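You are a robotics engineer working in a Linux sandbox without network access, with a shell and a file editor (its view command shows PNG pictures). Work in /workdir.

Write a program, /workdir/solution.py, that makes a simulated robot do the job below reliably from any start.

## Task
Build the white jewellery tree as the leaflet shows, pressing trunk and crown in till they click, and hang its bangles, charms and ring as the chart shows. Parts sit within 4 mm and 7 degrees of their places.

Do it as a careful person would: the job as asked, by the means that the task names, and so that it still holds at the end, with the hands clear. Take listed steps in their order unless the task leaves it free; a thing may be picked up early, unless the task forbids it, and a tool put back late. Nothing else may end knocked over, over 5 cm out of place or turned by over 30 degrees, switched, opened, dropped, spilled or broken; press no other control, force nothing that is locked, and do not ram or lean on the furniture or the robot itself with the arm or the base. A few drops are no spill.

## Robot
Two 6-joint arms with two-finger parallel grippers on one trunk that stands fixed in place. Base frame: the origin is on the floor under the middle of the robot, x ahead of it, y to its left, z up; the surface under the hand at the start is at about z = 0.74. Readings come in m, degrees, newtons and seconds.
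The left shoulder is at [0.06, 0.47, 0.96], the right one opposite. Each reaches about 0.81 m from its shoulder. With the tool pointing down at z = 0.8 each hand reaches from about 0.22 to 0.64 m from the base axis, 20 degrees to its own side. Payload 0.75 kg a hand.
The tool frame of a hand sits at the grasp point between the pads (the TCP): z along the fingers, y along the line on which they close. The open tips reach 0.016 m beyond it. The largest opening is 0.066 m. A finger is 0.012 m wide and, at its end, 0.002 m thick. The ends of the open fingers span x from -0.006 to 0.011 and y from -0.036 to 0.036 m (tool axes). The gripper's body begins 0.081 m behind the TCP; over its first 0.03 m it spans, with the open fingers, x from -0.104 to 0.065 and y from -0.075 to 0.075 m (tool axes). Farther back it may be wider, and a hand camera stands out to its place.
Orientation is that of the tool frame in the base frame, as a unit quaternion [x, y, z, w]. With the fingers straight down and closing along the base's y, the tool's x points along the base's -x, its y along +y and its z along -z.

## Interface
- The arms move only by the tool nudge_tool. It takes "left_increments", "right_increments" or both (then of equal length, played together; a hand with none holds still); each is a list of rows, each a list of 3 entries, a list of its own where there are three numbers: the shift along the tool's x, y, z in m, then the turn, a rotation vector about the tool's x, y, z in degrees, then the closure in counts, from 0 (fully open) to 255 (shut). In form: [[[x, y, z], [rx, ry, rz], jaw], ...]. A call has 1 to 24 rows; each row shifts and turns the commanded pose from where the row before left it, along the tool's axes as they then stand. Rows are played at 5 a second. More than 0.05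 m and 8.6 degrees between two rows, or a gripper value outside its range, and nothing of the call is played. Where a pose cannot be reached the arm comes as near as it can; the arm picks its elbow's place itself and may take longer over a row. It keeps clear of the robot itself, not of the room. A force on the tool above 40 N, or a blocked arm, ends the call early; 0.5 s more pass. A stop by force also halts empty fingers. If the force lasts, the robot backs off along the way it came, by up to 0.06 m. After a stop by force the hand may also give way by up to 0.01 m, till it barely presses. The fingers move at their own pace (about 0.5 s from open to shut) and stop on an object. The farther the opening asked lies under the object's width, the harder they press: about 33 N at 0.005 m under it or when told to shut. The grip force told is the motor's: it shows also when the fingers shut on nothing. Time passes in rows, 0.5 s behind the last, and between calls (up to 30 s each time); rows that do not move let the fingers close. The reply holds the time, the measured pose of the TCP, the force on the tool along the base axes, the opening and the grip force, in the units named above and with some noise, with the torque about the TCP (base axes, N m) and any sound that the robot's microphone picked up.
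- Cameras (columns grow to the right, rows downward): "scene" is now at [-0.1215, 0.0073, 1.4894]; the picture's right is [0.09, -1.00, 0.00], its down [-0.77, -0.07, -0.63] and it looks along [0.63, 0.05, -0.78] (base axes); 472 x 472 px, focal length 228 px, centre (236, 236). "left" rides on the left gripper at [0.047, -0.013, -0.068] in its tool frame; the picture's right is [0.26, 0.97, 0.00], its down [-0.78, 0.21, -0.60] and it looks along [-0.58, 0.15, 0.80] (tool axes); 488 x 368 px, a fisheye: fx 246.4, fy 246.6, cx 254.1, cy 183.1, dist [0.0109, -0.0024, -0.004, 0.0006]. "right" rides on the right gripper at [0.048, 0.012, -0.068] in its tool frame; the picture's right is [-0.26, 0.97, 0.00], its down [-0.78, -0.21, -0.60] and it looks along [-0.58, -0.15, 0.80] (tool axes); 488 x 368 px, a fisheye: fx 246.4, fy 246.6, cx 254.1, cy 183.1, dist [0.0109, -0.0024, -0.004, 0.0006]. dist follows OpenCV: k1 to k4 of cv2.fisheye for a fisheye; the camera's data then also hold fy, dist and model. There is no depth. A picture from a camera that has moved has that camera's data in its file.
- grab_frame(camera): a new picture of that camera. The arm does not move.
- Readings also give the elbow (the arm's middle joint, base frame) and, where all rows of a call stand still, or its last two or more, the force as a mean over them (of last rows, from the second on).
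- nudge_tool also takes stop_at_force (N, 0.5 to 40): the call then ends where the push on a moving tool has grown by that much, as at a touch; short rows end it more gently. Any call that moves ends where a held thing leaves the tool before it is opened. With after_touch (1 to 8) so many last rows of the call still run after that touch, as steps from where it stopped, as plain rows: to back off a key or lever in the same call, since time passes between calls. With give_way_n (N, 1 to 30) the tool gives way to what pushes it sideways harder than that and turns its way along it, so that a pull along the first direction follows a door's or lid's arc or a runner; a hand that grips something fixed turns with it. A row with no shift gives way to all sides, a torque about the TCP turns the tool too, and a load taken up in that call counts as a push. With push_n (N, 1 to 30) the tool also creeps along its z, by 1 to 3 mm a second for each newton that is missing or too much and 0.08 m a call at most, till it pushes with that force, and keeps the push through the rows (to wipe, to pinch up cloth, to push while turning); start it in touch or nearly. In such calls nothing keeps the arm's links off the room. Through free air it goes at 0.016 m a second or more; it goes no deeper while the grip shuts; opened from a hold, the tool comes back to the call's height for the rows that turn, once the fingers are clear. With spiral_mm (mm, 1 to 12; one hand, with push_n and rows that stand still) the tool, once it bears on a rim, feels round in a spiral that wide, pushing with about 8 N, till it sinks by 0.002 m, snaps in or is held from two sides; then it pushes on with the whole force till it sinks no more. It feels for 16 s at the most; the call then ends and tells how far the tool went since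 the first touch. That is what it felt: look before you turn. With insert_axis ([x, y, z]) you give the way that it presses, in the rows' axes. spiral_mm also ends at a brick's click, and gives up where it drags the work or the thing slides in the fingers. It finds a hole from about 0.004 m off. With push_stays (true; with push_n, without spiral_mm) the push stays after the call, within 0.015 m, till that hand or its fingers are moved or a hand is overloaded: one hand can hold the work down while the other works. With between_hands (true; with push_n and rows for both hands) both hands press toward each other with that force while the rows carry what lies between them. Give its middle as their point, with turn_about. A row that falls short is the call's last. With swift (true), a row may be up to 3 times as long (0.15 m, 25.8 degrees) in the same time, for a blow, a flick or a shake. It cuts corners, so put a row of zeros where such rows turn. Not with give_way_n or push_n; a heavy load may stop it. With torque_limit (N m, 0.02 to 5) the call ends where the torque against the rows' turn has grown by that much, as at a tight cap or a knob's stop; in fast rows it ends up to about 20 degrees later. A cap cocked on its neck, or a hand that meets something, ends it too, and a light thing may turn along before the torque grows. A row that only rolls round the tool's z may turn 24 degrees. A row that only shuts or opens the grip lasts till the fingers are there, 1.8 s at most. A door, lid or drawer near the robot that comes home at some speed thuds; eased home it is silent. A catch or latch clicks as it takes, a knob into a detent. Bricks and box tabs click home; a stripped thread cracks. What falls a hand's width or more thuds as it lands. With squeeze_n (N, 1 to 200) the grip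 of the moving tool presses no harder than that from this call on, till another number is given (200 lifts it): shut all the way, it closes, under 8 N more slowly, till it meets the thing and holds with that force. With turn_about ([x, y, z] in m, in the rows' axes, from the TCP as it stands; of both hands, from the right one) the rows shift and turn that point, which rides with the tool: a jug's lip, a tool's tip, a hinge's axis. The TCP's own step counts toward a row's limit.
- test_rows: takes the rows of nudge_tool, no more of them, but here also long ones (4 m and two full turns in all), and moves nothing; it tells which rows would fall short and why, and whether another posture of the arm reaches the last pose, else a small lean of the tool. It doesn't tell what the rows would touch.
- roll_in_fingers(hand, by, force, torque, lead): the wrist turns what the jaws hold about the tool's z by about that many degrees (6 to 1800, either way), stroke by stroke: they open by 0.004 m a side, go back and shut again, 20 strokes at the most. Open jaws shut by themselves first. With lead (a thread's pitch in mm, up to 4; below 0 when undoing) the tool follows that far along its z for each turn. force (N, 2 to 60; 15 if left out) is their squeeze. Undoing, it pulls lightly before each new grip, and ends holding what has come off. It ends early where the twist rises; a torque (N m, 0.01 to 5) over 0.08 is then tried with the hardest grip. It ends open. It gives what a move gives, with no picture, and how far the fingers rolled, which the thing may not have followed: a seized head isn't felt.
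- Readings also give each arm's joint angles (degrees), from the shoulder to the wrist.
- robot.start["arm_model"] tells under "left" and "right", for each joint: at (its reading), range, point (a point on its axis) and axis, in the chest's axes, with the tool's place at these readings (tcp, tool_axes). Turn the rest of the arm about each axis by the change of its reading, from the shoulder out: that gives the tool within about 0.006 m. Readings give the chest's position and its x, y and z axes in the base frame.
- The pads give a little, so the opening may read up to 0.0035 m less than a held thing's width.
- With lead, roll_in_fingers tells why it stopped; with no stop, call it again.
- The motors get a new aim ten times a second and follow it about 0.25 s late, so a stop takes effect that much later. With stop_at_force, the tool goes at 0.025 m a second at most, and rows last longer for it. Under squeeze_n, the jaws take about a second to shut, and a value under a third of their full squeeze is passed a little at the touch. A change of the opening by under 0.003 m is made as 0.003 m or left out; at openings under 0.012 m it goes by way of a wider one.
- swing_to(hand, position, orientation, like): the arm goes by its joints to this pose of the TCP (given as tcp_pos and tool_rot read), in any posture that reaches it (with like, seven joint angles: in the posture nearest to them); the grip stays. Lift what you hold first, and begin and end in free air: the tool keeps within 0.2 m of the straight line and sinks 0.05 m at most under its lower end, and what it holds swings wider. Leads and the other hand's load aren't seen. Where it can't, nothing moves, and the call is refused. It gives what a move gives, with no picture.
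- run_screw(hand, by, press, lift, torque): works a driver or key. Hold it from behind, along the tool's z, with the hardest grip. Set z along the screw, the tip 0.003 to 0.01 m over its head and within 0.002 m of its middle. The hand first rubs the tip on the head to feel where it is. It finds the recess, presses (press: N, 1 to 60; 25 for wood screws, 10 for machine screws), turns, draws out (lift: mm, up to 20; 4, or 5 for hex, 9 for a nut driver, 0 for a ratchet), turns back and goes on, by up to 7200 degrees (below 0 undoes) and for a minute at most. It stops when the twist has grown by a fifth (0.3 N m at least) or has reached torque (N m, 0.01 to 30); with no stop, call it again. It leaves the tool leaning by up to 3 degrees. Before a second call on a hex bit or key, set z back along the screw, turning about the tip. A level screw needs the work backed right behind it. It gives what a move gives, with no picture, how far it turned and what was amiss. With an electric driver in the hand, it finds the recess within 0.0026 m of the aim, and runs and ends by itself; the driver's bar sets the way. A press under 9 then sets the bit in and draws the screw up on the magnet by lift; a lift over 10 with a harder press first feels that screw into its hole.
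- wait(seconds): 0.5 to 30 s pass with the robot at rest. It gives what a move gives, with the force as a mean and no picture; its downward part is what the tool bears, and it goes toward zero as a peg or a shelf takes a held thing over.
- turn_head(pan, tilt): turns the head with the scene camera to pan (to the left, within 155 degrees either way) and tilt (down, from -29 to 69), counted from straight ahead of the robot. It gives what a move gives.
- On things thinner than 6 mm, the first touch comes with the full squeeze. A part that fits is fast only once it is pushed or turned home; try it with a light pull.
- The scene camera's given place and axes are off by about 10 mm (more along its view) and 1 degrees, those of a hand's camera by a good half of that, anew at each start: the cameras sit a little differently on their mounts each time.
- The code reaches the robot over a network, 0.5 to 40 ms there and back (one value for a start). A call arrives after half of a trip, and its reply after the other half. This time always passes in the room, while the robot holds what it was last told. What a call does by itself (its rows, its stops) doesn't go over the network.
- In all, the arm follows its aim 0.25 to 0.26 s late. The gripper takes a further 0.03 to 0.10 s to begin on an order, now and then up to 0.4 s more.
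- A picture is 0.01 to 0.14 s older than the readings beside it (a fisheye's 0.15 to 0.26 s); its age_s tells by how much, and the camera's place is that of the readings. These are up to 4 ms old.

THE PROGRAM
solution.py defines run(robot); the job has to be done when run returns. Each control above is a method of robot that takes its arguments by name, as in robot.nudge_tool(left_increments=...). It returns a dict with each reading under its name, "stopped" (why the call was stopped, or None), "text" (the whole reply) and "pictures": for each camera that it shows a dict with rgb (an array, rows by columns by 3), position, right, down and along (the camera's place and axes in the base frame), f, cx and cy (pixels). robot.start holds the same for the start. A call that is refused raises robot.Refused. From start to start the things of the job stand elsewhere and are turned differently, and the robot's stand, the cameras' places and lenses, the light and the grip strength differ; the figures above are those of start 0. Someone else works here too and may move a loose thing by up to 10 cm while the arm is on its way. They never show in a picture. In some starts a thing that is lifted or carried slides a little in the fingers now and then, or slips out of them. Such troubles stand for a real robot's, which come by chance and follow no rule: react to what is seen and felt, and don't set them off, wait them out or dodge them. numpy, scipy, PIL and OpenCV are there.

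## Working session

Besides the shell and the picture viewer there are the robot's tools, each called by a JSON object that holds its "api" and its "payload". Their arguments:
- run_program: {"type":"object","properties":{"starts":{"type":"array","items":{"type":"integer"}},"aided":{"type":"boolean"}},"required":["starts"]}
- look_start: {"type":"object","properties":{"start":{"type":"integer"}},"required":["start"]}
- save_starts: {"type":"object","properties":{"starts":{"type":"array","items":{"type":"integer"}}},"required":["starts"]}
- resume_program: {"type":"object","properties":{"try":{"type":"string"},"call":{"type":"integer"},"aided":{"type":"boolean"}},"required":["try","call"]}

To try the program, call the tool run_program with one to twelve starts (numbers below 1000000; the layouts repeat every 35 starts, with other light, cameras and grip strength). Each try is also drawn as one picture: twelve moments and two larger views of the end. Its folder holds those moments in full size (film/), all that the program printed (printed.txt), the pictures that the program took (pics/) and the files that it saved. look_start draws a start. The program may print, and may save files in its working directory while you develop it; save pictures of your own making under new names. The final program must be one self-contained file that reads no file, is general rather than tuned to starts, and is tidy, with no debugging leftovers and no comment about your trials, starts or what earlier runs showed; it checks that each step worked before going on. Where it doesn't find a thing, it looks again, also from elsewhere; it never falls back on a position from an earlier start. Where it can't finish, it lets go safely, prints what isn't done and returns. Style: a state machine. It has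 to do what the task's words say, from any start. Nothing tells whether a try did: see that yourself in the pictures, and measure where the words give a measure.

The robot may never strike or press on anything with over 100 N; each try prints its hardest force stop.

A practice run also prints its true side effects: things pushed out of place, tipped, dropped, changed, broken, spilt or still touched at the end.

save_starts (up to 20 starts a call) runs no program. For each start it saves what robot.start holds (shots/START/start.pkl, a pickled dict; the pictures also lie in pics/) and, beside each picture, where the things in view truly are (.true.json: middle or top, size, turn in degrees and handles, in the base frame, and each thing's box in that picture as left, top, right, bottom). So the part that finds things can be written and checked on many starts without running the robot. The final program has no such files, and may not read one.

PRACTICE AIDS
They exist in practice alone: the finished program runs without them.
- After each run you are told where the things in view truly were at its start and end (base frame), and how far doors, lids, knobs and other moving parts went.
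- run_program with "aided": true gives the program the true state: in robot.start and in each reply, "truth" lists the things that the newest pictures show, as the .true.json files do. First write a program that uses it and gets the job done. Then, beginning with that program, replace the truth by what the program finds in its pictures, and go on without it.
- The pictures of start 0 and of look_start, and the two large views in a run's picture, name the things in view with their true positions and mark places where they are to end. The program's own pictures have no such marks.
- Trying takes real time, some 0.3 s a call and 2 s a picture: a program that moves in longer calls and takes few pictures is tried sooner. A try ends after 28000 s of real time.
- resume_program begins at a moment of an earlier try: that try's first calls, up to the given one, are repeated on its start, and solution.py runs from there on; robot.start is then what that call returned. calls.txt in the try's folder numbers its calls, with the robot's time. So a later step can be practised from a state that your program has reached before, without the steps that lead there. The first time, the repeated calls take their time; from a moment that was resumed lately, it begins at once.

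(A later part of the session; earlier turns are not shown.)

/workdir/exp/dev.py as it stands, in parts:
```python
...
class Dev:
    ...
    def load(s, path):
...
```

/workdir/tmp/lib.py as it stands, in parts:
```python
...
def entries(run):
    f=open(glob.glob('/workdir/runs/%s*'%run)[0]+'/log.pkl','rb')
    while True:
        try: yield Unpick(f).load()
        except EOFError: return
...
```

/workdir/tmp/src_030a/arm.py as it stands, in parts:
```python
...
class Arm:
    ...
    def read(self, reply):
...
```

```bash
cd /workdir; grep -n "SETBACK\|=====" runs/032_start107/out.txt | head -40; cat tmp/k.sh; cat tmp/q.py; sed -n 1,60p src/kin.py | grep -n "JOINT\|def postures" ; grep -n "def postures" -A28 src/kin.py
```

```text
2:   0    0.0 ===== BEGIN  wall 0 cpu 1 mem 92
12:  19   25.7 ===== SURVEY  wall 32 cpu 5 mem 197
149:  62  121.5 ===== CHOOSE  wall 268 cpu 37 mem 238
150:  62  121.5 ===== FIND long trunk wall 345 cpu 65 mem 238
161:  69  166.8 ===== PICK long trunk wall 374 cpu 66 mem 238
172:  76  181.3 ===== LIFT long trunk wall 392 cpu 71 mem 238
175:  78  184.3 ===== INSPECT long trunk wall 395 cpu 71 mem 238
183:  82  192.2 ===== BRING long trunk wall 405 cpu 71 mem 238
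188:  88  212.4 ===== INSERT long trunk wall 428 cpu 73 mem 238
239: 114  226.5 ===== PRESS long trunk wall 466 cpu 74 mem 238
246: 120  231.7 SETBACK PRESS the left arm has fallen short
247: 120  231.7 ===== RECOVER long trunk wall 479 cpu 74 mem 238
265: 132  251.8 SETBACK RECOVER the long trunk does not come out
266: 132  251.8 ===== RECOVER long trunk wall 519 cpu 74 mem 238
267: 132  251.8 ===== FIND long trunk wall 519 cpu 74 mem 238
278: 141  273.1 ===== PICK long trunk wall 537 cpu 76 mem 263
288: 148  292.8 ===== DRAW long trunk wall 561 cpu 82 mem 263
306: 159  311.5 SETBACK DRAW the long trunk does not come out
307: 159  311.5 ===== RECOVER long trunk wall 598 cpu 82 mem 263
324: 170  334.1 ===== FIND long trunk wall 617 cpu 84 mem 263
335: 178  352.6 ===== PICK long trunk wall 633 cpu 85 mem 263
345: 186  371.6 ===== DRAW long trunk wall 657 cpu 90 mem 263
363: 197  390.4 SETBACK DRAW the long trunk does not come out
364: 197  390.4 ===== RECOVER long trunk wall 695 cpu 90 mem 263
365: 197  390.4 ===== FIND long trunk wall 695 cpu 90 mem 263
376: 209  418.4 ===== PICK long trunk wall 717 cpu 93 mem 263
386: 215  430.8 ===== DRAW long trunk wall 734 cpu 96 mem 263
404: 226  449.5 SETBACK DRAW the long trunk does not come out
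405: 226  449.5 ===== RECOVER long trunk wall 770 cpu 96 mem 263
406: 226  449.5 ===== FIND long trunk wall 770 cpu 96 mem 263
417: 234  470.1 ===== PICK long trunk wall 789 cpu 98 mem 263
428: 241  483.8 ===== DRAW long trunk wall 811 cpu 102 mem 263
446: 252  502.5 SETBACK DRAW the long trunk does not come out
447: 252  502.5 ===== RECOVER long trunk wall 849 cpu 102 mem 263
448: 252  502.5 ===== FIND long trunk wall 849 cpu 102 mem 263
459: 263  531.8 ===== PICK long trunk wall 873 cpu 105 mem 263
470: 271  550.3 ===== DRAW long trunk wall 895 cpu 108 mem 263
488: 282  568.9 SETBACK DRAW the long trunk does not come out
489: 282  568.9 ===== RECOVER long trunk wall 935 cpu 108 mem 263
490: 282  568.9 ===== FIND long trunk wall 935 cpu 108 mem 263
#!/bin/bash
# k.sh RUN a b : terse log
f=$(ls -d /workdir/runs/$1*|head -1)/out.txt
awk -v a=$2 -v b=$3 '($1+0>=a && $1+0<=b)' $f | grep -vE "arm_model|stay|travel|BEGIN|REPLY|locate camera|vantage|proposal|settle|locate .* True|^ *[0-9]+ +[0-9.]+ *$" | cut -c1-150
exec(open('tmp/lib.py').read())
run,hand,a,b=sys.argv[1],sys.argv[2],int(sys.argv[3]),int(sys.argv[4])
for e in entries(run):
    if e['n']>b: break
    r=e['rep']
    if e['n']>=a and e['name']!='grab_frame' and not isinstance(r,str):
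        print(e['n'],e['name'][:5],len(e['args'].get(hand+'_increments',[])),np.array(r[hand+'_tcp_pos'])*1e3,deg(read_joints(hand,r)),r[hand+'_contact_force'],r[hand+'_ft_torque'],r[hand+'_opening'],r.get('stopped') or '')
185:def postures(hand, T):
186-    """Both elbow-up joint solutions of tool poses, and how far each is from a limit (rad)."""
187-    s = SIDE[hand]
188-    w = T[..., :3, 3] - HAND_LENGTH * T[..., :3, 2] - SHOULDER[hand]
189-    c = (dot(w, w) - UPPER ** 2 - FOREARM ** 2) / (2 * UPPER * FOREARM)
190-    bend = np.arccos(np.clip(c, -1, 1))
191-    lean = (np.arctan2(np.hypot(w[..., 0], w[..., 1]), w[..., 2])
192-            - np.arctan2(FOREARM * np.sin(bend), UPPER + FOREARM * c))
193-    heading = np.arctan2(w[..., 1], w[..., 0])
194-    M = np.swapaxes(axis_turns(2, heading) @ axis_turns(1, lean + bend), -1, -2) @ T[..., :3, :3]
195-    q = np.stack([np.stack([s * heading, lean - UPPER_LEAN, bend + UPPER_LEAN,
196-                            s * np.arctan2(k * M[..., 1, 2], k * M[..., 0, 2]),
197-                            k * np.arccos(np.clip(M[..., 2, 2], -1, 1)),
198-                            s * np.arctan2(k * M[..., 2, 1], -k * M[..., 2, 0])], -1) for k in (1, -1)], -2)
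199-    return q, np.minimum(q - JOINT_LOW, JOINT_HIGH - q).min(-1)
200-
201-
202-def jacobian(hand, q):
203-    """Tool speed (linear, angular; base axes) for each joint's speed."""
204-    elbow, wrist, fore, T = chain(hand, q)
205-    s = SIDE[hand]
206-    level = axis_turns(2, s * q[0])[:, 1]
207-    axes = np.array([s * EZ, level, level, s * fore[:, 2], fore[:, 1], s * T[:3, 2]])
208-    points = np.array([SHOULDER[hand], SHOULDER[hand], elbow, wrist, wrist, wrist])
209-    return np.hstack([np.cross(axes, T[:3, 3] - points), axes]).T
210-
211-
212-def read_joints(hand, reply):
213-    """The joint angles that best agree with all the rounded readings of one reply."""
```

```bash
cd /workdir; cat src/kin.py | sed -n 130,185p; grep -n "def posture_cost" -A14 src/*.py; grep -n "def rate" -A16 src/plan.py
```

```text
def frame(z, x_hint):
    """Axes with the given z, and x as near to the hint as can be."""
    z = unit(z)
    y = unit(np.cross(z, x_hint))
    return np.column_stack([np.cross(y, z), y, z])


def gap(A, B):
    """Distance (m) and angle (degrees) between two poses."""
    return norm(A[:3, 3] - B[:3, 3]), deg(norm(rotvec(A[:3, :3].T @ B[:3, :3])))


def blend(A, B, s):
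    return pose(A[:3, 3] + s * (B[:3, 3] - A[:3, 3]),
                A[:3, :3] @ rot(s * rotvec(A[:3, :3].T @ B[:3, :3])))


# -------------------------------------------------------------- kinematics

HANDS = ("left", "right")
SIDE = {"left": -1.0, "right": 1.0}
SHOULDER = {"left": np.array([0.06, 0.47, 0.96]), "right": np.array([0.06, -0.47, 0.96])}
UPPER, UPPER_LEAN = math.hypot(0.05955, 0.3), math.atan2(0.05955, 0.3)
FOREARM, HAND_LENGTH = 0.3, 0.1998
JOINT_LOW = rad([-60, -95, 26, -172, -100, -172])
JOINT_HIGH = rad([100, 69.5, 172, 172, 120, 172])


def axis_turns(axis, a):
    c, s = np.cos(a), np.sin(a)
    i, j = (axis + 1) % 3, (axis + 2) % 3
    R = np.zeros(np.shape(a) + (3, 3))
    R[..., axis, axis] = 1
    R[..., i, i] = R[..., j, j] = c
    R[..., j, i], R[..., i, j] = s, -s
    return R


def chain(hand, q):
    """Elbow, wrist, forearm axes and tool pose for one or many sets of joint angles."""
    q, s = np.asarray(q, float), SIDE[hand]
    upper = axis_turns(2, s * q[..., 0]) @ axis_turns(1, q[..., 1])
    elbow = SHOULDER[hand] + upper @ np.array([0.05955, 0, 0.3])
    fore = upper @ axis_turns(1, q[..., 2]) @ axis_turns(2, s * q[..., 3])
    wrist = elbow + FOREARM * fore[..., 2]
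    R = fore @ axis_turns(1, q[..., 4]) @ axis_turns(2, s * q[..., 5])
    T = np.zeros(q.shape[:-1] + (4, 4))
    T[..., :3, :3], T[..., :3, 3], T[..., 3, 3] = R, wrist + HAND_LENGTH * R[..., 2], 1
    return elbow, wrist, fore, T


def forward(hand, q):
    return chain(hand, q)[3]


def postures(hand, T):
src/scene.py:8:def posture_cost(q, room):
src/scene.py-9-    """Dislike of joint limits, a straight wrist and a stretched elbow; endless beyond the limits."""
src/scene.py-10-    elbow, wrist = q[..., 2], np.abs(q[..., 4])
src/scene.py-11-    cost = 2 * ramp(room, rad(12), 0) + 2 * ramp(wrist, rad(20), rad(5)) + 8 * ramp(elbow, rad(42), rad(26))
src/scene.py-12-    return np.where((room > 0) & (wrist > 1.5 * STRAIGHT_WRIST), cost, np.inf)
src/scene.py-13-
src/scene.py-14-
src/scene.py-15-def viewpoints(arm, target, distances):
src/scene.py-16-    """Random tool poses from which a hand's camera faces a point, and their lines of sight."""
src/scene.py-17-    tools = random_poses(len(distances))
src/scene.py-18-    sights = tools[:, :3, :3] @ SIGHT
src/scene.py-19-    return shifted(tools, target - sights * distances[:, None] - tools[:, :3, :3] @ arm.mount[:3, 3]), sights
src/scene.py-20-
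src/scene.py-21-
src/scene.py-22-class Scene:
69:    def rate(self, arm, grasps, forms, dislikes, shifts, least):
70-        """Costs of holding the part in the best of some equivalent poses and shifting it from there.
71-
72-        Gives, for each grasp, the cost, the part's pose and the joints at the first shift,
73-        where the hand also has to come or go along its fingers.
74-        """
75-        tools, least = (forms[:, None] @ grasps["T"]).reshape(-1, 4, 4), least - self.lenience
76-        widths = np.tile(grasps["width"], len(forms))
77-        keys = np.c_[tools[:, :3].reshape(-1, 12), widths] @ np.sqrt(np.arange(2.5, 15))
78-        _, first, spread = np.unique(keys.round(7), return_index=True, return_inverse=True)
79-        tools, widths = tools[first], widths[first]
80-        stops = [shifted(tools, shift) for shift in shifts]
81-        stops += [backed(stops[0], back) for back in np.linspace(0, STANDOFF, 4)]
82-        q, room = arm.solve(np.array(stops))
83-        cost = (posture_cost(q, room).max(0) + 0.3 * norm((q[0] - arm.q) * LEVERS, axis=2)
84-                + np.where(np.abs(q - q[0]).max((0, 3)) < rad(45), 0, np.inf))
85-        q, cost = q[:, np.arange(len(tools)), cost.argmin(1)], cost.min(1)
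```

```bash
cd /workdir; export OMP_NUM_THREADS=1 OPENBLAS_NUM_THREADS=1; sed -n 225,266p runs/032_start107/out.txt | cut -c1-200; python3 tmp/q.py 032_start107 left 112 124
```

```text
 108  223.0 slid [ 0.06 -0.12 -0.01 -0.08 -0.88  0.59]
 108  223.0 at [-0.02 -0.31 11.91] tilt 0.3 3.3 0.0
 109  225.4 settle left [ 0.02  0.31 -2.    0.15 -0.03  0.04] step [0.01 0.23 0.  ] got [0.05 0.15 0.2 ] lead [ 0.12 -0.29 -0.87 -0.26  0.11 -0.05] [0. 0. 0.]
 110  225.4 locate camera blur 0.2 share 0.80 w 95 True  [-0.03 -0.04  0.07 -0.05  0.   -0.03] [0.3  0.21 0.16 0.08 0.05 0.05] | 0.74/69 0.97/26
 111  225.4 locate camera blur 0.2 share 0.79 w 191 True  [ 0.01  0.02  0.01 -0.01 -0.    0.01] [0.18 0.16 0.13 0.03 0.04 0.04] | 0.73/112 0.89/79
 111  225.4 locate long trunk blur 1.5 share 0.70 w 204 True  [ 0.46  0.87 -0.07  0.7  -0.31  0.01] [0.21 0.13 0.05 0.13 0.19 0.18] | 0.91/108
 111  225.4 slid [ 0.08 -0.13  0.04 -0.17 -1.27  0.63]
 111  225.4 at [ 0.16 -0.28  9.63] tilt 0.4 0.3 0.0
 112  226.5 settle left [-0.08  0.14 -3.   -0.    0.11  0.05] step [-0.04  0.24  0.  ] got [-0.05  0.03  0.29] lead [-0.11 -0.15 -1.16 -0.23  0.12 -0.29] [0. 1. 0.]
 113  226.5 locate camera blur 0.2 share 0.80 w 99 True  [ 0.    0.1   0.16 -0.07 -0.05  0.04] [0.3  0.21 0.16 0.07 0.05 0.05] | 0.74/71 0.97/28
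 114  226.5 locate camera blur 0.2 share 0.80 w 188 True  [ 0.01 -0.01  0.   -0.01 -0.    0.  ] [0.18 0.16 0.13 0.03 0.04 0.04] | 0.74/110 0.88/78
 114  226.5 locate long trunk blur 1.5 share 0.71 w 201 True  [ 0.22  0.81 -0.08  0.68 -0.14 -0.1 ] [0.22 0.13 0.05 0.13 0.19 0.18] | 0.90/109
 114  226.5 slid [ 0.08 -0.15  0.01 -0.06 -1.49  0.66]
 114  226.5 at [ 0.2  -0.27  7.43] tilt 0.5 0.0 1.0
 114  226.5 ===== PRESS long trunk wall 466 cpu 74 mem 238
 115  227.6 pushed 2 [-0.26  0.24  2.02] [-8.4, 13.7, 5.6] 0.0202
 116  228.4 pushed 6 [-0.11  0.11  1.76] [-4.3, 6.7, 10.9] 0.0202
 117  229.3 pushed 10 [ 0.09 -0.06  1.64] [-0.7, 0.5, 14.8] 0.0202
 118  230.2 pushed 14 [ 0.34 -0.44  1.53] [1.3, -1.9, 17.7] 0.0202
 119  231.0 REPLY {'heard': 'snap'}
 120  231.7 
 120  231.7 SETBACK PRESS the left arm has fallen short
 120  231.7 ===== RECOVER long trunk wall 479 cpu 74 mem 238
 122  234.0 settle left [0. 0. 5. 0. 0. 0.] step [ 0.02 -0.49  0.  ] got [ 0.   -0.09  0.02] lead [ 0.15 -3.32 -0.37 -0.11  0.17 -0.2 ] [1. 1. 0.]
 122  234.0 drawn [-0.57  0.22  0.06] 0.2 [6.9, -7.9, -6.5]
 123  236.1 settle left [ 0.98 -0.37  5.   -0.01 -0.12 -0.04] step [-0.02 -0.42  0.  ] got [-0.03 -0.26 -0.03] lead [-0.09 -3.44 -0.34 -1.11  0.24  0.42] [0. 1. 0.]
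 123  236.1 drawn [-2.25  0.72  0.08] 1.0 [4.9, -9.6, -9.8]
 124  238.2 settle left [ 3.82 -1.23  5.   -0.06 -0.6  -0.1 ] step [-0.12 -0.17  0.  ] got [-0.05 -0.04  0.06] lead [-0.22 -3.41 -0.4  -1.71  0.13  0.62] [0. 2. 0.]
 124  238.2 drawn [-1.8   0.28  0.12] 1.0 [3.7, -6.8, -9.8]
 125  240.3 settle left [ 3.06 -0.47  5.    0.05 -0.59 -0.05] step [-0.04 -0.17  0.  ] got [ 0.   -0.04  0.36] lead [-0.2  -3.56 -0.75 -1.39  0.17  0.12] [1. 3. 0.]
 125  240.3 drawn [-1.05  0.45  0.16] 0.6 [6.8, -12.4, -12.7]
 126  242.4 settle left [ 1.79 -0.77  5.    0.05 -0.34  0.02] step [-0.   -0.29  0.  ] got [-0.03 -0.03 -0.19] lead [-0.17 -3.83 -0.56 -1.86  0.26  0.64] [1. 4. 0.]
 126  242.4 drawn [-1.58  0.32  0.14] 0.9 [-1.5, 0.5, -12.5]
 127  244.5 settle left [ 2.69 -0.55  5.    0.03 -0.56  0.02] step [-0.01 -0.18  0.  ] got [-0.04 -0.04  0.02] lead [-0.14 -3.86 -0.59 -1.98  0.26  0.55] [1. 5. 0.]
 127  244.5 drawn [-1.02  0.45  0.71] 0.9 [2.6, -6.1, -13.1]
 128  246.6 settle left [ 1.73 -0.77  5.    0.15 -0.51 -0.05] step [ 0.07 -0.2   0.  ] got [ 0.07 -0.06  0.27] lead [ 0.11 -4.02 -0.86 -1.66  0.31  0.18] [0. 6. 0.]
 128  246.6 drawn [-1.28  0.38  0.74] 0.6 [4.5, -6.9, -14.5]
 130  249.1 travel left [ 60.66  61.49  51.93 -89.03  63.53 110.22] [ 0.01 -0.07  0.38  0.33 -0.32  0.18] [ 1. -1.  1.] [ 0.15 -3.07  0.13] miss 3.0
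 131  250.8 travel left [ 61.44  54.11  62.45 -90.3   64.09 113.77] [-0.03  0.14 -0.18  0.7  -0.25 -0.16] [ 1. -1.  1.] [ 0.15 -2.98  0.13] miss 2.8
 132  251.8 
 132  251.8 SETBACK RECOVER the long trunk does not come out
 132  251.8 ===== RECOVER long trunk wall 519 cpu 74 mem 238
112 nudge 2 [546.2  -8.4 872.8] [ 59.72  66.96  44.5  -87.4   63.52 107.12] [2.3, -4.9, 0.0] [0.08, -0.18, 0.11] 0.0202 
115 nudge 2 [546.7  -8.3 867.5] [ 59.7   67.87  43.4  -86.73  63.72 106.49] [-8.4, 13.7, 5.6] [-0.04, 0.05, -0.25] 0.0202 
116 nudge 2 [546.8  -8.5 867.2] [ 59.69  67.9   43.41 -86.8   63.64 106.51] [-4.3, 6.7, 10.9] [0.21, -0.06, 0.18] 0.0202 
117 nudge 2 [547.1  -8.8 867.1] [ 59.66  67.87  43.49 -86.9   63.49 106.5 ] [-0.7, 0.5, 14.8] [0.11, -0.04, 0.24] 0.0202 
118 nudge 2 [547.1  -8.7 867. ] [ 59.65  67.89  43.51 -86.98  63.45 106.81] [1.3, -1.9, 17.7] [0.08, -0.03, -0.04] 0.0202 
119 nudge 2 [547.2  -8.9 865.6] [ 59.6   67.69  44.4  -87.81  63.01 107.79] [8.7, -14.2, 18.8] [0.09, -0.29, 0.38] 0.0202 
120 swing 0 [547.1  -9.3 865.5] [ 59.62  67.74  44.31 -87.82  62.98 107.71] [-0.5, 2.2, 1.3] [-0.09, -0.12, -0.05] 0.0202 
121 nudge 4 [547.1  -9.3 865.5] [ 59.62  67.71  44.28 -87.61  62.98 107.43] [0.3, 1.9, 0.7] [-0.01, -0.22, -0.09] 0.0202 
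122 nudge 2 [546.9  -9.1 865.6] [ 59.63  67.62  44.29 -87.33  62.99 107.21] [6.9, -7.9, -6.5] [0.0, -0.24, 0.03] 0.0202 
123 nudge 8 [546.7  -8.6 865.8] [ 59.59  67.36  44.26 -86.32  62.89 106.33] [4.9, -9.6, -9.8] [0.17, -0.06, 0.18] 0.0202 
124 nudge 8 [547.   -8.7 865.8] [ 59.54  67.33  44.32 -86.37  62.72 106.52] [3.7, -6.8, -9.8] [0.11, -0.01, 0.03] 0.0202 
```

```bash
cd /workdir; export OMP_NUM_THREADS=1 OPENBLAS_NUM_THREADS=1; python3 - <<'E'
exec(open('tmp/lib.py').read())
for e in entries('032_start107'):
    if e['n'] in (118,119):
        print(e['n'], e['rep']['text'][:900])
    if e['n']>120: break
import pickle
s=pickle.load(open('shots/0/start.pkl','rb'))
for j in s['arm_model']['left']['joints'] if 'joints' in s['arm_model']['left'] else s['arm_model']['left']: print(j)
E
cat src/parts.py
```

```text
118 clock: 230.2
left_tcp_pos: [0.5471, -0.0087, 0.867]
left_tool_rot: [-0.034, 0.776, 0.042, 0.628]
left_contact_force: [1.3, -1.9, 17.7]
left_ft_torque: [0.08, -0.03, -0.04]
left_opening: 0.0202
left_grip_force: 33.4
left_joint angles: [59.7, 67.9, 0.0, 43.5, -87.0, 63.4, 106.8]
left_elbow: [0.212, 0.2109, 1.018]
right_tcp_pos: [0.5666, -0.0952, 0.893]
right_tool_rot: [0.803, -0.33, -0.108, -0.484]
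right_contact_force: [0.6, 0.7, -0.3]
right_ft_torque: [0.01, 0.04, 0.06]
right_opening: 0.0661
right_grip_force: 0.1
right_joint angles: [23.2, 44.6, 0.0, 72.7, 71.9, 49.5, -156.4]
right_elbow: [0.292, -0.3699, 1.1319]
left joints allow a turn about the tool's z of: [280.0, -60.0]
chest position: [-0.0003, 0.0, 0.96]
chest axes: [[1.0, 0.0, 0.0003], [0.0, 1.0, 0.0], [-0.0003, 0.0, 1.0]]
head pan, tilt: [-5.6, 61.9]
119 clock: 231.0
left_tcp_pos: [0.5472, -0.0089, 0.8656]
left_tool_rot: [-0.031, 0.775, 0.039, 0.631]
left_contact_force: [8.7, -14.2, 18.8]
left_ft_torque: [0.09, -0.29, 0.38]
left_opening: 0.0202
left_grip_force: 33.1
left_joint angles: [59.6, 67.7, 0.0, 44.4, -87.8, 63.0, 107.8]
left_elbow: [0.212, 0.2108, 1.0189]
left hand out of reach, approached as far as the arm can: row 1 (row 1: joint 2 at its end (1 is at the shoulder); short by 0.007 m and 1.0 degrees)
right_tcp_pos: [0.5666, -0.0952, 0.893]
right_tool_rot: [0.803, -0.33, -0.108, -0.484]
right_contact_force: [1.3, 0.9, 0.0]
right_ft_torque: [0.01, 0.05, 0.06]
right_opening: 0.0661
right_grip_force: 0.1
right_joint angles: [23.2, 44.6, 0.0, 72.7, 71.9, 49.5, -156.4]
right_elbow: [0.292, -0.3699, 1.1319]
left joints allow a turn about the tool's z of: [280.0, -60.0]
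chest position: [-0.0003, 0.0, 0.96]
chest axes: [[1.0, 0.0, 0.0003
at
range
point
axis
slides
tcp
tool_axes


# ------------------------------------------------------ the kit (sizes in mm)

TABLE = 0.74

# Length, radius, turn of the arms, half sides of the peg and of the socket; long to short.
TRUNKS = ((89.8, 11.0, 24, (4.3, 5.9), (4.12, 5.63)),
          (75.3, 10.27, -26, (3.7, 5.3), (3.59, 4.91)),
          (60.0, 9.5, 22, (3.2, 4.7), (3.06, 4.26)))
CUP_REACH, CUP_DROP, CROWN_TURN, PEG = 38, 15.5, -31, 14.5
# Each bough's stem, and how far out its dip lies; all boughs are alike from their dips on.
BOUGHS = ((((0, 11.7, 23.1), (0, 31.9, 27.9), (0, 55.6, 29.3)), 79.5),
          (((0, 11.1, 22.4), (0, 24.5, 27.6), (0, 38.1, 29.7)), 61.1),
          (((0, 6.9, 18.0), (0, 18.5, 28.0), (0, 22.4, 29.4)), 45.3))
DIP_HEIGHT = 26.2
BOUGH_END = ((0, -14.4, 0), (0, 14.4, 0), (0, 28.0, 9.1), (-1.8, 36.5, 17.0), (-2.0, 42.7, 24.0), (-1.3, 49.5, 33.0))
TWIGS = (((0.8, 26.1, 7.1), (5.8, 43.4, 9.0), (7.2, 50.6, 12.2)),
         ((-1.2, -53.7, 3.2), (-2.5, -48.7, 11.7), (-4.5, -46.4, 25.5)))
CROWN_ARM = ((0, 31.7), (10.4, 48.1), (18.3, 56.7), (29.7, 64.5), (39.9, 61.9), (56.8, 62.2),
             (68.5, 71.1), (76.6, 81.0))
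CROWN_TWIG = ((2.3, -0.6, 72.7), (-8.7, 4.8, 89.2), (-11.7, 6.7, 99.3))
HEART = ((3.1, -16.4), (9.4, -16.5), (14.0, -19.5), (15.0, -24.7), (12.9, -29.4), (0, -42.0))
SQUARE = ((6.2, -16.8), (13.3, -16.8), (13.3, -43.2), (0, -43.2))
# Place and half side of the wooden holders for the trunks, the crown and the spur.
HOLDERS = ((-115, 130, 15.7), (-115, 20, 15.0), (-115, -85, 14.6), (-105, -205, 14.0), (125, 160, 14.0))
HOLDER_TOP, MAT_TOP = 26.2, 11
# The mouths (m) of the holders that are wide enough for the square pegs.
WIDE_HOLDERS = np.array([(x, y, HOLDER_TOP) for x, y, _ in HOLDERS[:3] + HOLDERS[4:]]) / 1e3
FOOT_PLACE = (55.3, 0, 32.6)
# Width and height of the leaflet and of the chart, and the way that they lean.
SIGNS, SIGN_LEAN = ((421, 299), (241, 181)), pose(R=rot(rad(30) * EY))
# Angles by which a hoop may hang askew on its branch, and the dislike of each.
HANGING_SKEWS = {0: 0, -3.5: 2, 3.5: 2, -25: 45, 25: 45}


def tray_shape():
    shape = Shape(WOOD, 5)
    shape.box(0, 0, 160, 370, 0, MAT_TOP)
    shape.outline((0, 0, MAT_TOP), 152.9, 363.0, outward=-1)
    for x, y, half in HOLDERS:
        shape.block(x, y, half, half, MAT_TOP, HOLDER_TOP)
    shape.block(2.6, 215.3, 130.6, 13.0, MAT_TOP, 26.5)
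    shape.block(28.4, -267, 33.6, 65.8, MAT_TOP, 22.2)
    shape.block(120.4, -267, 33.4, 65.8, MAT_TOP, 22.0)
    shape.block(-61.8, -322.6, 21.3, 31.2, MAT_TOP, 32.5)
    return shape


def surroundings_shape():
    """The walls, and the stretch of the table where other things stand."""
    shape = Shape()
    shape.box(0, -900, 1500, 190, -700, 1500)
    shape.box(560, 0, 190, 1500, -700, 1500)
    shape.box(80, 850, 300, 400, 0, 70)
    return shape


def stand_shape():
    shape = Shape()
    shape.box(-125, 0, 305, 800, 0, 845)
    shape.box(-200, 0, 200, 250, 0, 1700)
    for side in (1, -1):
        shape.box(40, 470 * side, 70, 60, 0, 990)
    return shape


def sign_shape(width, height):
    """A card that stands on the y axis, and the room that its prop takes up behind it."""
    shape = Shape(WHITE, 6)
    for side in (1, -1):
        shape.line((0, side * width / 2, 0), (0, side * width / 2, height), side * EY)
        shape.line((0, -width / 2, (side > 0) * height), (0, width / 2, (side > 0) * height), side * EZ)
    shape.box(0.25 * height - 2, 0, 0.25 * height, width / 2 + 5, 0, height + 5)
    return shape


def foot_shape():
    shape = Shape(WHITE, 3)
    shape.block(-15, 0, 60.3, 102.7, -22, 0, sides=False)
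    shape.outline((0, 0, 0), 4.78, 6.41, outward=-1)
    shape.outline((-55, 0, 0), 3.65, 3.65, outward=-1)
    return shape


def trunk_shape(length, radius, turn, peg, socket):
    shape = Shape()
    shape.drum(0, length, radius, radius - 0.38)
    shape.outline((0, 0, length), *socket, outward=-1)
    shape.peg(*peg, PEG)
    for side in (1, -1):
        out = side * rot(EZ * rad(turn))[:, 1]
        cup, bend = CUP_REACH * out + (length - CUP_DROP) * EZ, 24.5 * out + (length - 43.3) * EZ
        shape.rod(cup, cup - 19 * EZ, 8.1, flat_ends=True)
        shape.rod(cup - 19 * EZ, cup - 24.2 * EZ, 8.1, 4.9)
        shape.circle(cup, 8.1, EZ)
        shape.outline(cup, 3.55, 3.55, turn, -1)
        shape.rod((length - 51.5) * EZ, bend, 4.92)
        shape.rod(bend, cup - 21.3 * EZ, 4.92)
    return shape


def crown_shape():
    shape = Shape()
    shape.rod((0, 0, 0), (0, 0, 31.7), 8.65, 8.37, flat_ends=True)
    shape.circle(np.zeros(3), 8.65)
    shape.ball((0, 0, 31.7), 8.37)
    shape.limb(np.outer((31.7, 60, 85, 108.5), EZ), 4.02, 3.6, 2.63, 2.53)
    shape.peg(2.9, 4.1, PEG)
    for turn in (CROWN_TURN, CROWN_TURN + 180):
        side = yawed((0, 0, 0), turn)
        shape.limb(apply(side, np.insert(CROWN_ARM, 0, 0, axis=1)), 3.95, 2.57, 2.03)
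        shape.limb(apply(side, CROWN_TWIG), 1.77)
    return shape


def bough_shape(spine, twigs):
    shape = Shape()
    shape.rod((0, 0, 0), spine[0], 7.75, 7.12, flat_ends=True)
    shape.circle(np.zeros(3), 7.75)
    shape.ball(spine[0], 7.12)
    shape.peg(3.27, 3.27, PEG)
    shape.limb(spine, 6.0, 3.93, 3.8, 3.45, 2.95, 3.14, 2.87, 2.69, 2.25, 2.46)
    for twig in twigs:
        shape.limb(twig, 1.62, 1.82)
    return shape


def spur_shape():
    shape = Shape()
    shape.drum(0, 7.3, 11.5, 11.5)
    shape.beads = np.zeros((0, 4))
    shape.fill(7.7 * compass(12) + 3.65 * EZ, 4.1)
    shape.limb(np.outer((7.3, 30, 43.3), EZ), 6.93, 6.25, 3.7)
    shape.peg(3.27, 3.27, PEG)
    return shape


def band_shape(colour, *size):
    shape = Shape(colour)
    shape.band(*size)
    return shape


def charm_shape(metal, face_colour, plate):
    shape = band_shape(metal, 15.7, 13.8, 3.6)
    shape.material = face_colour
    shape.box(0, -25, 10, 7, -2, 2)
    outline = np.array(plate + tuple((-x, y) for x, y in plate[-2::-1]))
    for a, b in itertools.pairwise(np.insert(outline, 2, 0, axis=1)):
        shape.fill(0.88 * np.linspace(a, b, 2 + int(norm(b - a) / 5))[1:] - 3.5 * EY, 2.2)
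        for face in (EZ, -EZ):
            shape.line(a + 2.2 * face, b + 2.2 * face, unit(cross(EZ, b - a)), face, ANY, rim=True)
    shape.fill(grid((-5, 0, 5), (-23, -28, -33), [0]), 2.2)
    return shape


# ------------------------------------------------------------------- grasps

# The tool's pose in the part's frame, and the middle and the axis of the stretch that is pinched.
GRASP = np.dtype([("T", float, (4, 4)), ("width", float), ("cost", float), ("centre", float, 3), ("axis", float, 3)])


def pinches(centre, closing, toward, tilts, width, cost, depths=(8, 4)):
    """Tool poses that close along a direction on a place (mm), tilted about that direction."""
    tilt, side, depth = grid(rad(tilts), (1, -1), depths).T[..., None]
    y, z = side * closing, np.cos(tilt) * toward + np.sin(tilt) * cross(closing, toward)
    x = cross(y, z)
    grasps = np.zeros(len(x), GRASP)
    place = np.divide(centre, 1e3) - PAD_MIDDLE * x - (FINGER_TIP - depth / 1e3) * z
    grasps["T"][:, :3], grasps["T"][:, 3, 3] = np.stack([x, y, z, place], -1), 1
    grasps["width"], grasps["cost"] = width / 1e3, cost + 1.5 * (depth[:, 0] != depths[0])
    grasps["centre"] = np.divide(centre, 1e3)
    return grasps


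def round_pinches(centre, axis, up, width, cost, depths=(8, 4), step=15):
    """Grasps across a round stretch, from all sides; some of them close exactly level."""
    level = unit(cross(axis, up + [0, 2e-3, 3e-3]))
    tilts = [tilt for tilt in np.arange(-165, 166, step) if abs(tilt) >= 15]
    grasps = np.concatenate([pinches(centre, rot(axis * turn) @ level, -axis, tilts, width, cost, depths)
                             for turn in rad(np.arange(0, 180, step))])
    grasps["axis"] = axis
    return grasps


def jiggled(grasps, count):
    """Many grasps near each given one: tilted a little, and turned about and shifted along a round stretch."""
    grasps = np.repeat(grasps, count)
    T, (tilt, turn, shift) = grasps["T"], random.uniform(-1, 1, (3, len(grasps), 1))
    turns = Rotation.from_rotvec(rad(8) * turn * grasps["axis"]) * Rotation.from_rotvec(rad(9) * tilt * T[:, :3, 1])
    T[:, :3] = turns.as_matrix() @ shifted(T, -grasps["centre"])[:, :3]
    T[:, :3, 3] += grasps["centre"] + 0.003 * shift * grasps["axis"]
    return grasps


def rim_pinches(radius, width, cost, depths):
    """Grasps on both faces of a ring's rim."""
    return np.concatenate([pinches(radius * out, EZ, -out, (-40, -20, 0, 20, 40), width, cost, depths)
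                           for out in compass(24)])


def wall_pinches(radius, wall, cost):
    """Grasps on the inside and outside of a band's wall."""
    return np.concatenate([pinches(radius * out + 2 * end, out, -end, (-45, -20, 0, 20, 45), wall, cost, (5,))
                           for out in compass(24) for end in (EZ, -EZ)])


def tip_pinches(centre, closing, width, cost):
    """Grasps on the edges of a thin part that lies on either face: the fingertips reach just past its middle."""
    grasps = np.concatenate([pinches(centre + face, closing, face, (-55, -40, -20, 0, 20, 40, 55), width, cost, (0,))
                             for face in (EZ, -EZ)])
    T = grasps["T"]
    T[:, :3, 3] -= TIP_HALF_WIDTH * np.sign((T[:, 2, :1] * T[:, 2, 2:3]).round(3)) * T[:, :3, 0]
    grasps["cost"] += 3 * np.abs(T[:, 2, 0])
    return grasps


def turns_about_z(count, overturned=False):
    turns = [yawed((0, 0, 0), 360 * k / count) for k in range(count)]
    return np.array(turns + [T @ pose(R=rot(np.pi * EX)) for T in turns] * overturned)


def mm(*values):
    return np.array(values, float) / 1e3


def mat_places(height):
    return [pose(place / 1e3) for place in grid((-130, -60), range(-270, 140, 40), [MAT_TOP + height])]


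class Part(Node):
    """A loose part: how it may be gripped, where the kit keeps it and where it has to go.

    The seat is its pose on its support, at home or at a stopover on the tray; the way is the
    list of offsets from there (in the support's axes) through which it is brought in. A peg that
    balks is tried with each of the twists (degrees), and slides home by itself over its free fall.
    """

    symmetries, skews = turns_about_z(1), {0: 0}
    peg, slack, free_fall, least_share = 0.0, 0.001, 0.0025, 0.3
    trial_twists = (0, 0, 0, 3, -3, 6, -6)
    has_catch = hides_turn = False

    def __init__(self, name, shape, slot, support, seat, way):
        super().__init__(np.eye(4), shape)
        self.name, self.slot, self.way = name, slot, np.array(way)
        self.support, self.seat = self.home = support, seat
        self.found = self.placed = self.moved_aside = False
        self.times_given_up, self.snags = 0, []

    @property
    def goal(self):
        return self.support.T @ self.seat

    @property
    def homeward(self):
        return self.support is self.home[0]

    @property
    def clicks(self):
        return self.has_catch and self.homeward

    def stopovers(self):
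        """Poses on the tray in which it can wait for its turn, and the dislike of each."""
        return [(self.slot, 0)] * bool(self.peg)

    def endings(self):
        """The turns against its seat in which the part may be left, and the dislike of each."""
        turns = np.array([pose(R=rot(rad(skew) * EY)) @ self.symmetries for skew in self.skews])
        return turns.reshape(-1, 4, 4), np.repeat(list(self.skews.values()), len(self.symmetries))

    @property
    def stands(self):
        """Whether its peg points down, as it does in a socket."""
        return bool(self.peg and self.T[2, 2] > 0.99)

    def telling_sights(self):
        """The lines, in its own frame, along which a second camera best sees how it is held."""
        return unit([(0, 0.87, -0.5), (0, -0.87, -0.5)]) @ self.local[:3, :3]

    def presume_in_slot(self, tray):
        """Place the part where the kit keeps it; says whether the kit has such a place."""
        if self.slot is not None:
            self.doubt(1, 2).parent, self.local = tray, self.slot
        return self.slot is not None

    def look_alikes(self, T):
        """The poses that its colour alone does not tell from a pose."""
        return [T]

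    def sits(self):
        """Whether it was seen in its place. A peg that seems to lie deeper than its seat is home."""
        sunk = np.clip((self.goal - self.T)[2, 3], 0, self.peg)
        distance, angle = gap(shifted(self.T, sunk * EZ), self.nearest_turn(self.goal))
        return distance < 0.0035 and (angle < 6 or self.hides_turn) if self.peg else distance < 0.012

    def nearest_turn(self, T):
        """The one of the equivalent forms of a pose that is nearest to the part's own."""
        forms = T @ self.symmetries
        return forms[np.einsum("nij,ij->n", forms[:, :3, :3], self.T[:3, :3]).argmax()]


class Trunk(Part):
    symmetries = turns_about_z(2)
    peg, has_catch = PEG / 1e3, True

    def __init__(self, name, size, support, height):
        self.length, self.radius, self.turn = TRUNKS[size][:3]
        super().__init__(name, trunk_shape(*TRUNKS[size]), pose(mm(*HOLDERS[size][:2], HOLDER_TOP)),
                         support, pose(mm(0, 0, height)), [mm(0, 0, 26), mm(0, 0, 0)])

    def grasps(self, up):
        out = CUP_REACH * rot(EZ * rad(self.turn))[:, 1]
        width, cups = 2 * self.radius, np.array([out, -out]) + (self.length - CUP_DROP - 8) * EZ
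        return np.concatenate([round_pinches(z * EZ, EZ, up, width, 0) for z in np.linspace(14, self.length - 9, 4)]
                              + [round_pinches(z * EZ, EZ, up, width, 3, (4,)) for z in (4, self.length - 4)]
                              + [round_pinches(cup, EZ, up, 16.2, 2, (4,)) for cup in cups])


class Crown(Part):
    symmetries = turns_about_z(2)
    peg, has_catch = PEG / 1e3, True

    def __init__(self, support):
        super().__init__("crown", crown_shape(), pose(mm(*HOLDERS[3][:2], HOLDER_TOP)),
                         support, pose(mm(0, 0, support.length)), [mm(0, 0, 26), mm(0, 0, 0)])

    def grasps(self, up):
        out = rot(EZ * rad(CROWN_TURN))[:, 1]
        return np.concatenate([round_pinches(z * EZ, EZ, up, width, cost)
                               for z, width, cost in ((13, 16.8, 0), (23, 16.8, 0), (60, 7, 3))]
                              + [round_pinches(r * out + 62 * EZ, out, up, 5.5, 5) for r in (-48, 48)])


class Bough(Part):
    peg = PEG / 1e3

    def __init__(self, name, size, rank, support, side):
        stem, reach = BOUGHS[size]
        self.dip = np.array([0, reach, DIP_HEIGHT])
        self.spine = np.vstack([12 * EZ, stem, self.dip + BOUGH_END])
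        cup = yawed(mm(0, 0, support.length - CUP_DROP), support.turn + 90 * (1 + SIDE[side]))
        super().__init__(name, bough_shape(self.spine, [self.dip + twig for twig in TWIGS[:2 - size]]),
                         pose(mm(-115.4 + 47.2 * rank, 215.8, 27.6), rot(-rad(3.3) * EX)),
                         support, cup @ pose(mm(0, CUP_REACH, 0)), [mm(0, 0, 24), mm(0, 0, 0)])

    def grasps(self, up):
        grasps, dip = [round_pinches(9 * EZ, EZ, up, 14.8, 0, (6, 3), step=7.5)], self.dip[1]
        for y, width, cost, step in ((11, 8, 1, 7.5), (18, 7.6, 1, 15), (25, 7.4, 1, 15), (33, 7.0, 1, 15),
                                     (dip - 7, 6.2, 1, 15), (dip + 7, 6.2, 1, 15), (dip + 39, 5, 2, 15)):
            a, b = np.transpose([np.interp([y - 2, y + 2], self.spine[:, 1], values) for values in self.spine.T])
            grasps.append(round_pinches((a + b) / 2, unit(b - a), up, width, cost, (5,), step))
        return np.concatenate(grasps)

    def stopovers(self):
        return super().stopovers() + [(yawed(place, turn), 3) for place in WIDE_HOLDERS for turn in (90, -90)]


class Spur(Part):
    symmetries = turns_about_z(4)
    peg, free_fall, hides_turn = PEG / 1e3, 0.0095, True
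    trial_twists = (0, 0, 4, -4, 8, -8, 0)

    def __init__(self, foot):
        super().__init__("spur", spur_shape(), pose(mm(*HOLDERS[4][:2], HOLDER_TOP)),
                         foot, pose(mm(-55, 0, 0)), [mm(0, 0, 24), mm(0, 0, 0)])

    def grasps(self, up):
        stretches = (4, 23, 3), (18, 13.4, 1), (23, 13, 0), (29, 12.5, 0), (37, 10, 2)
        return np.concatenate([round_pinches(z * EZ, EZ, up, width, cost) for z, width, cost in stretches])

    def telling_sights(self):
        return unit(0.7 * compass(12) + EZ)

    def stopovers(self):
        return [(pose(place), 0) for place in WIDE_HOLDERS] + [(T, 8) for T in mat_places(PEG)]


class Ring(Part):
    symmetries, least_share = turns_about_z(24, overturned=True), 0.19

    def __init__(self, spur):
        super().__init__("green ring", band_shape(GREEN, 12.2, 9.25, 9.2), None, spur, pose(mm(0, 0, 12.3)),
                         [mm(0, 0, 52), mm(0, 0, 28), mm(0, 0, 5)])

    def grasps(self, up):
        return np.concatenate([round_pinches(z * EZ, EZ, up, 25, 0, (6, 4)) for z in (-4, 0, 4)]
                              + [rim_pinches(11, 10, 2, (4,))])

    def stopovers(self):
        return [(T, 0) for T in mat_places(4.6)]


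class Bangle(Part):
    symmetries, skews = turns_about_z(24, overturned=True), HANGING_SKEWS
    slack, least_share = 0.004, 0.19

    def __init__(self, name, colour, slot, bough):
        upright = rot(np.pi / 2 * EX)
        super().__init__(name, band_shape(colour, 32.26, 29.54, 11.1), pose(mm(*slot, 43), upright),
                         bough, pose((bough.dip - 26.3 * EZ) / 1e3, upright),
                         [mm(2, 76, 49), mm(2, 44, 47), mm(0, 0, 20), mm(0, 0, 3)])

    def grasps(self, up):
        return np.concatenate([rim_pinches(31, 12, 0, (6,)), wall_pinches(31, 3.2, 1.5)])


class Charm(Part):
    symmetries = np.array([np.eye(4), pose(R=rot(np.pi * EY))])
    skews, slack, least_share = HANGING_SKEWS, 0.002, 0.25

    def __init__(self, name, shape, slot, crown, side):
        arm, upright = yawed((0, 0, 0), CROWN_TURN + 90 * (1 + SIDE[side])), rot(np.pi / 2 * EX)
        super().__init__(name, shape, pose(mm(*slot, 54.5), upright),
                         crown, arm @ pose(mm(0, 48.5, 51), upright),
                         apply(arm, [mm(0, 44, 31), mm(0, 27, 28), mm(0, 13, 15), mm(0, 0, 8), mm(0, 0, 2)]))

    def grasps(self, up):
        spans = [(-25 * EY, EX, 29)] + [(0 * EY, out, 31) for out in compass(12)[[0, 1, 5]]]
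        walls = [(14.7 * out, out, 3) for out in compass(12)[:7]]
        return np.concatenate(
            [rim_pinches(14.7, 4.4, 0.5, (6, 4)), pinches(-30 * EY, EZ, EY, range(-120, 121, 15), 4.4, 0, (3,))]
            + [pinches(centre, out, EZ, range(0, 360, 15), width, 2, (5,)) for centre, out, width in spans]
            + [tip_pinches(*span, 9) for span in spans + walls])

    def look_alikes(self, T):
        plate = mm(0, -28, 0)
        as_given, level = T @ pose(plate), pose(apply(T, plate))
        return [base @ turn @ pose(-plate) for base in (as_given, level) for turn in turns_about_z(36)]


def kit(foot):
    """All the parts in the leaflet's order, each bound for its place on the chart."""
    sizes, trunks = ("long", "medium", "short"), []
    for size, word in enumerate(sizes):
        trunks.append(Trunk(word + " trunk", size, *((trunks[-1], trunks[-1].length) if trunks else (foot, 0))))
    crown, spur = Crown(trunks[-1]), Spur(foot)
    boughs = {(word, side): Bough(f"{word} {side} bough", size, 2 * size + k, trunks[size], side)
              for size, word in enumerate(sizes) for k, side in enumerate(("right", "left"))}
    bangles = [Bangle(name + " bangle", colour, slot, boughs[place]) for name, colour, slot, place in (
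        ("teal", TEAL, (120, -267), ("long", "left")), ("purple", PURPLE, (120, -215), ("long", "right")),
        ("yellow", YELLOW, (28, -215), ("medium", "left")), ("red", RED, (120, -319), ("medium", "right")),
        ("orange", ORANGE, (28, -319), ("short", "left")), ("blue", BLUE, (28, -267), ("short", "right")))]
    charms = [Charm("square charm", charm_shape(SILVER, VIOLET, SQUARE), (-62, -345), crown, "left"),
              Charm("heart charm", charm_shape(GOLD, GOLD, HEART), (-62, -300), crown, "right")]
    return trunks + [crown] + list(boughs.values()) + [spur, Ring(spur)] + bangles + charms
```

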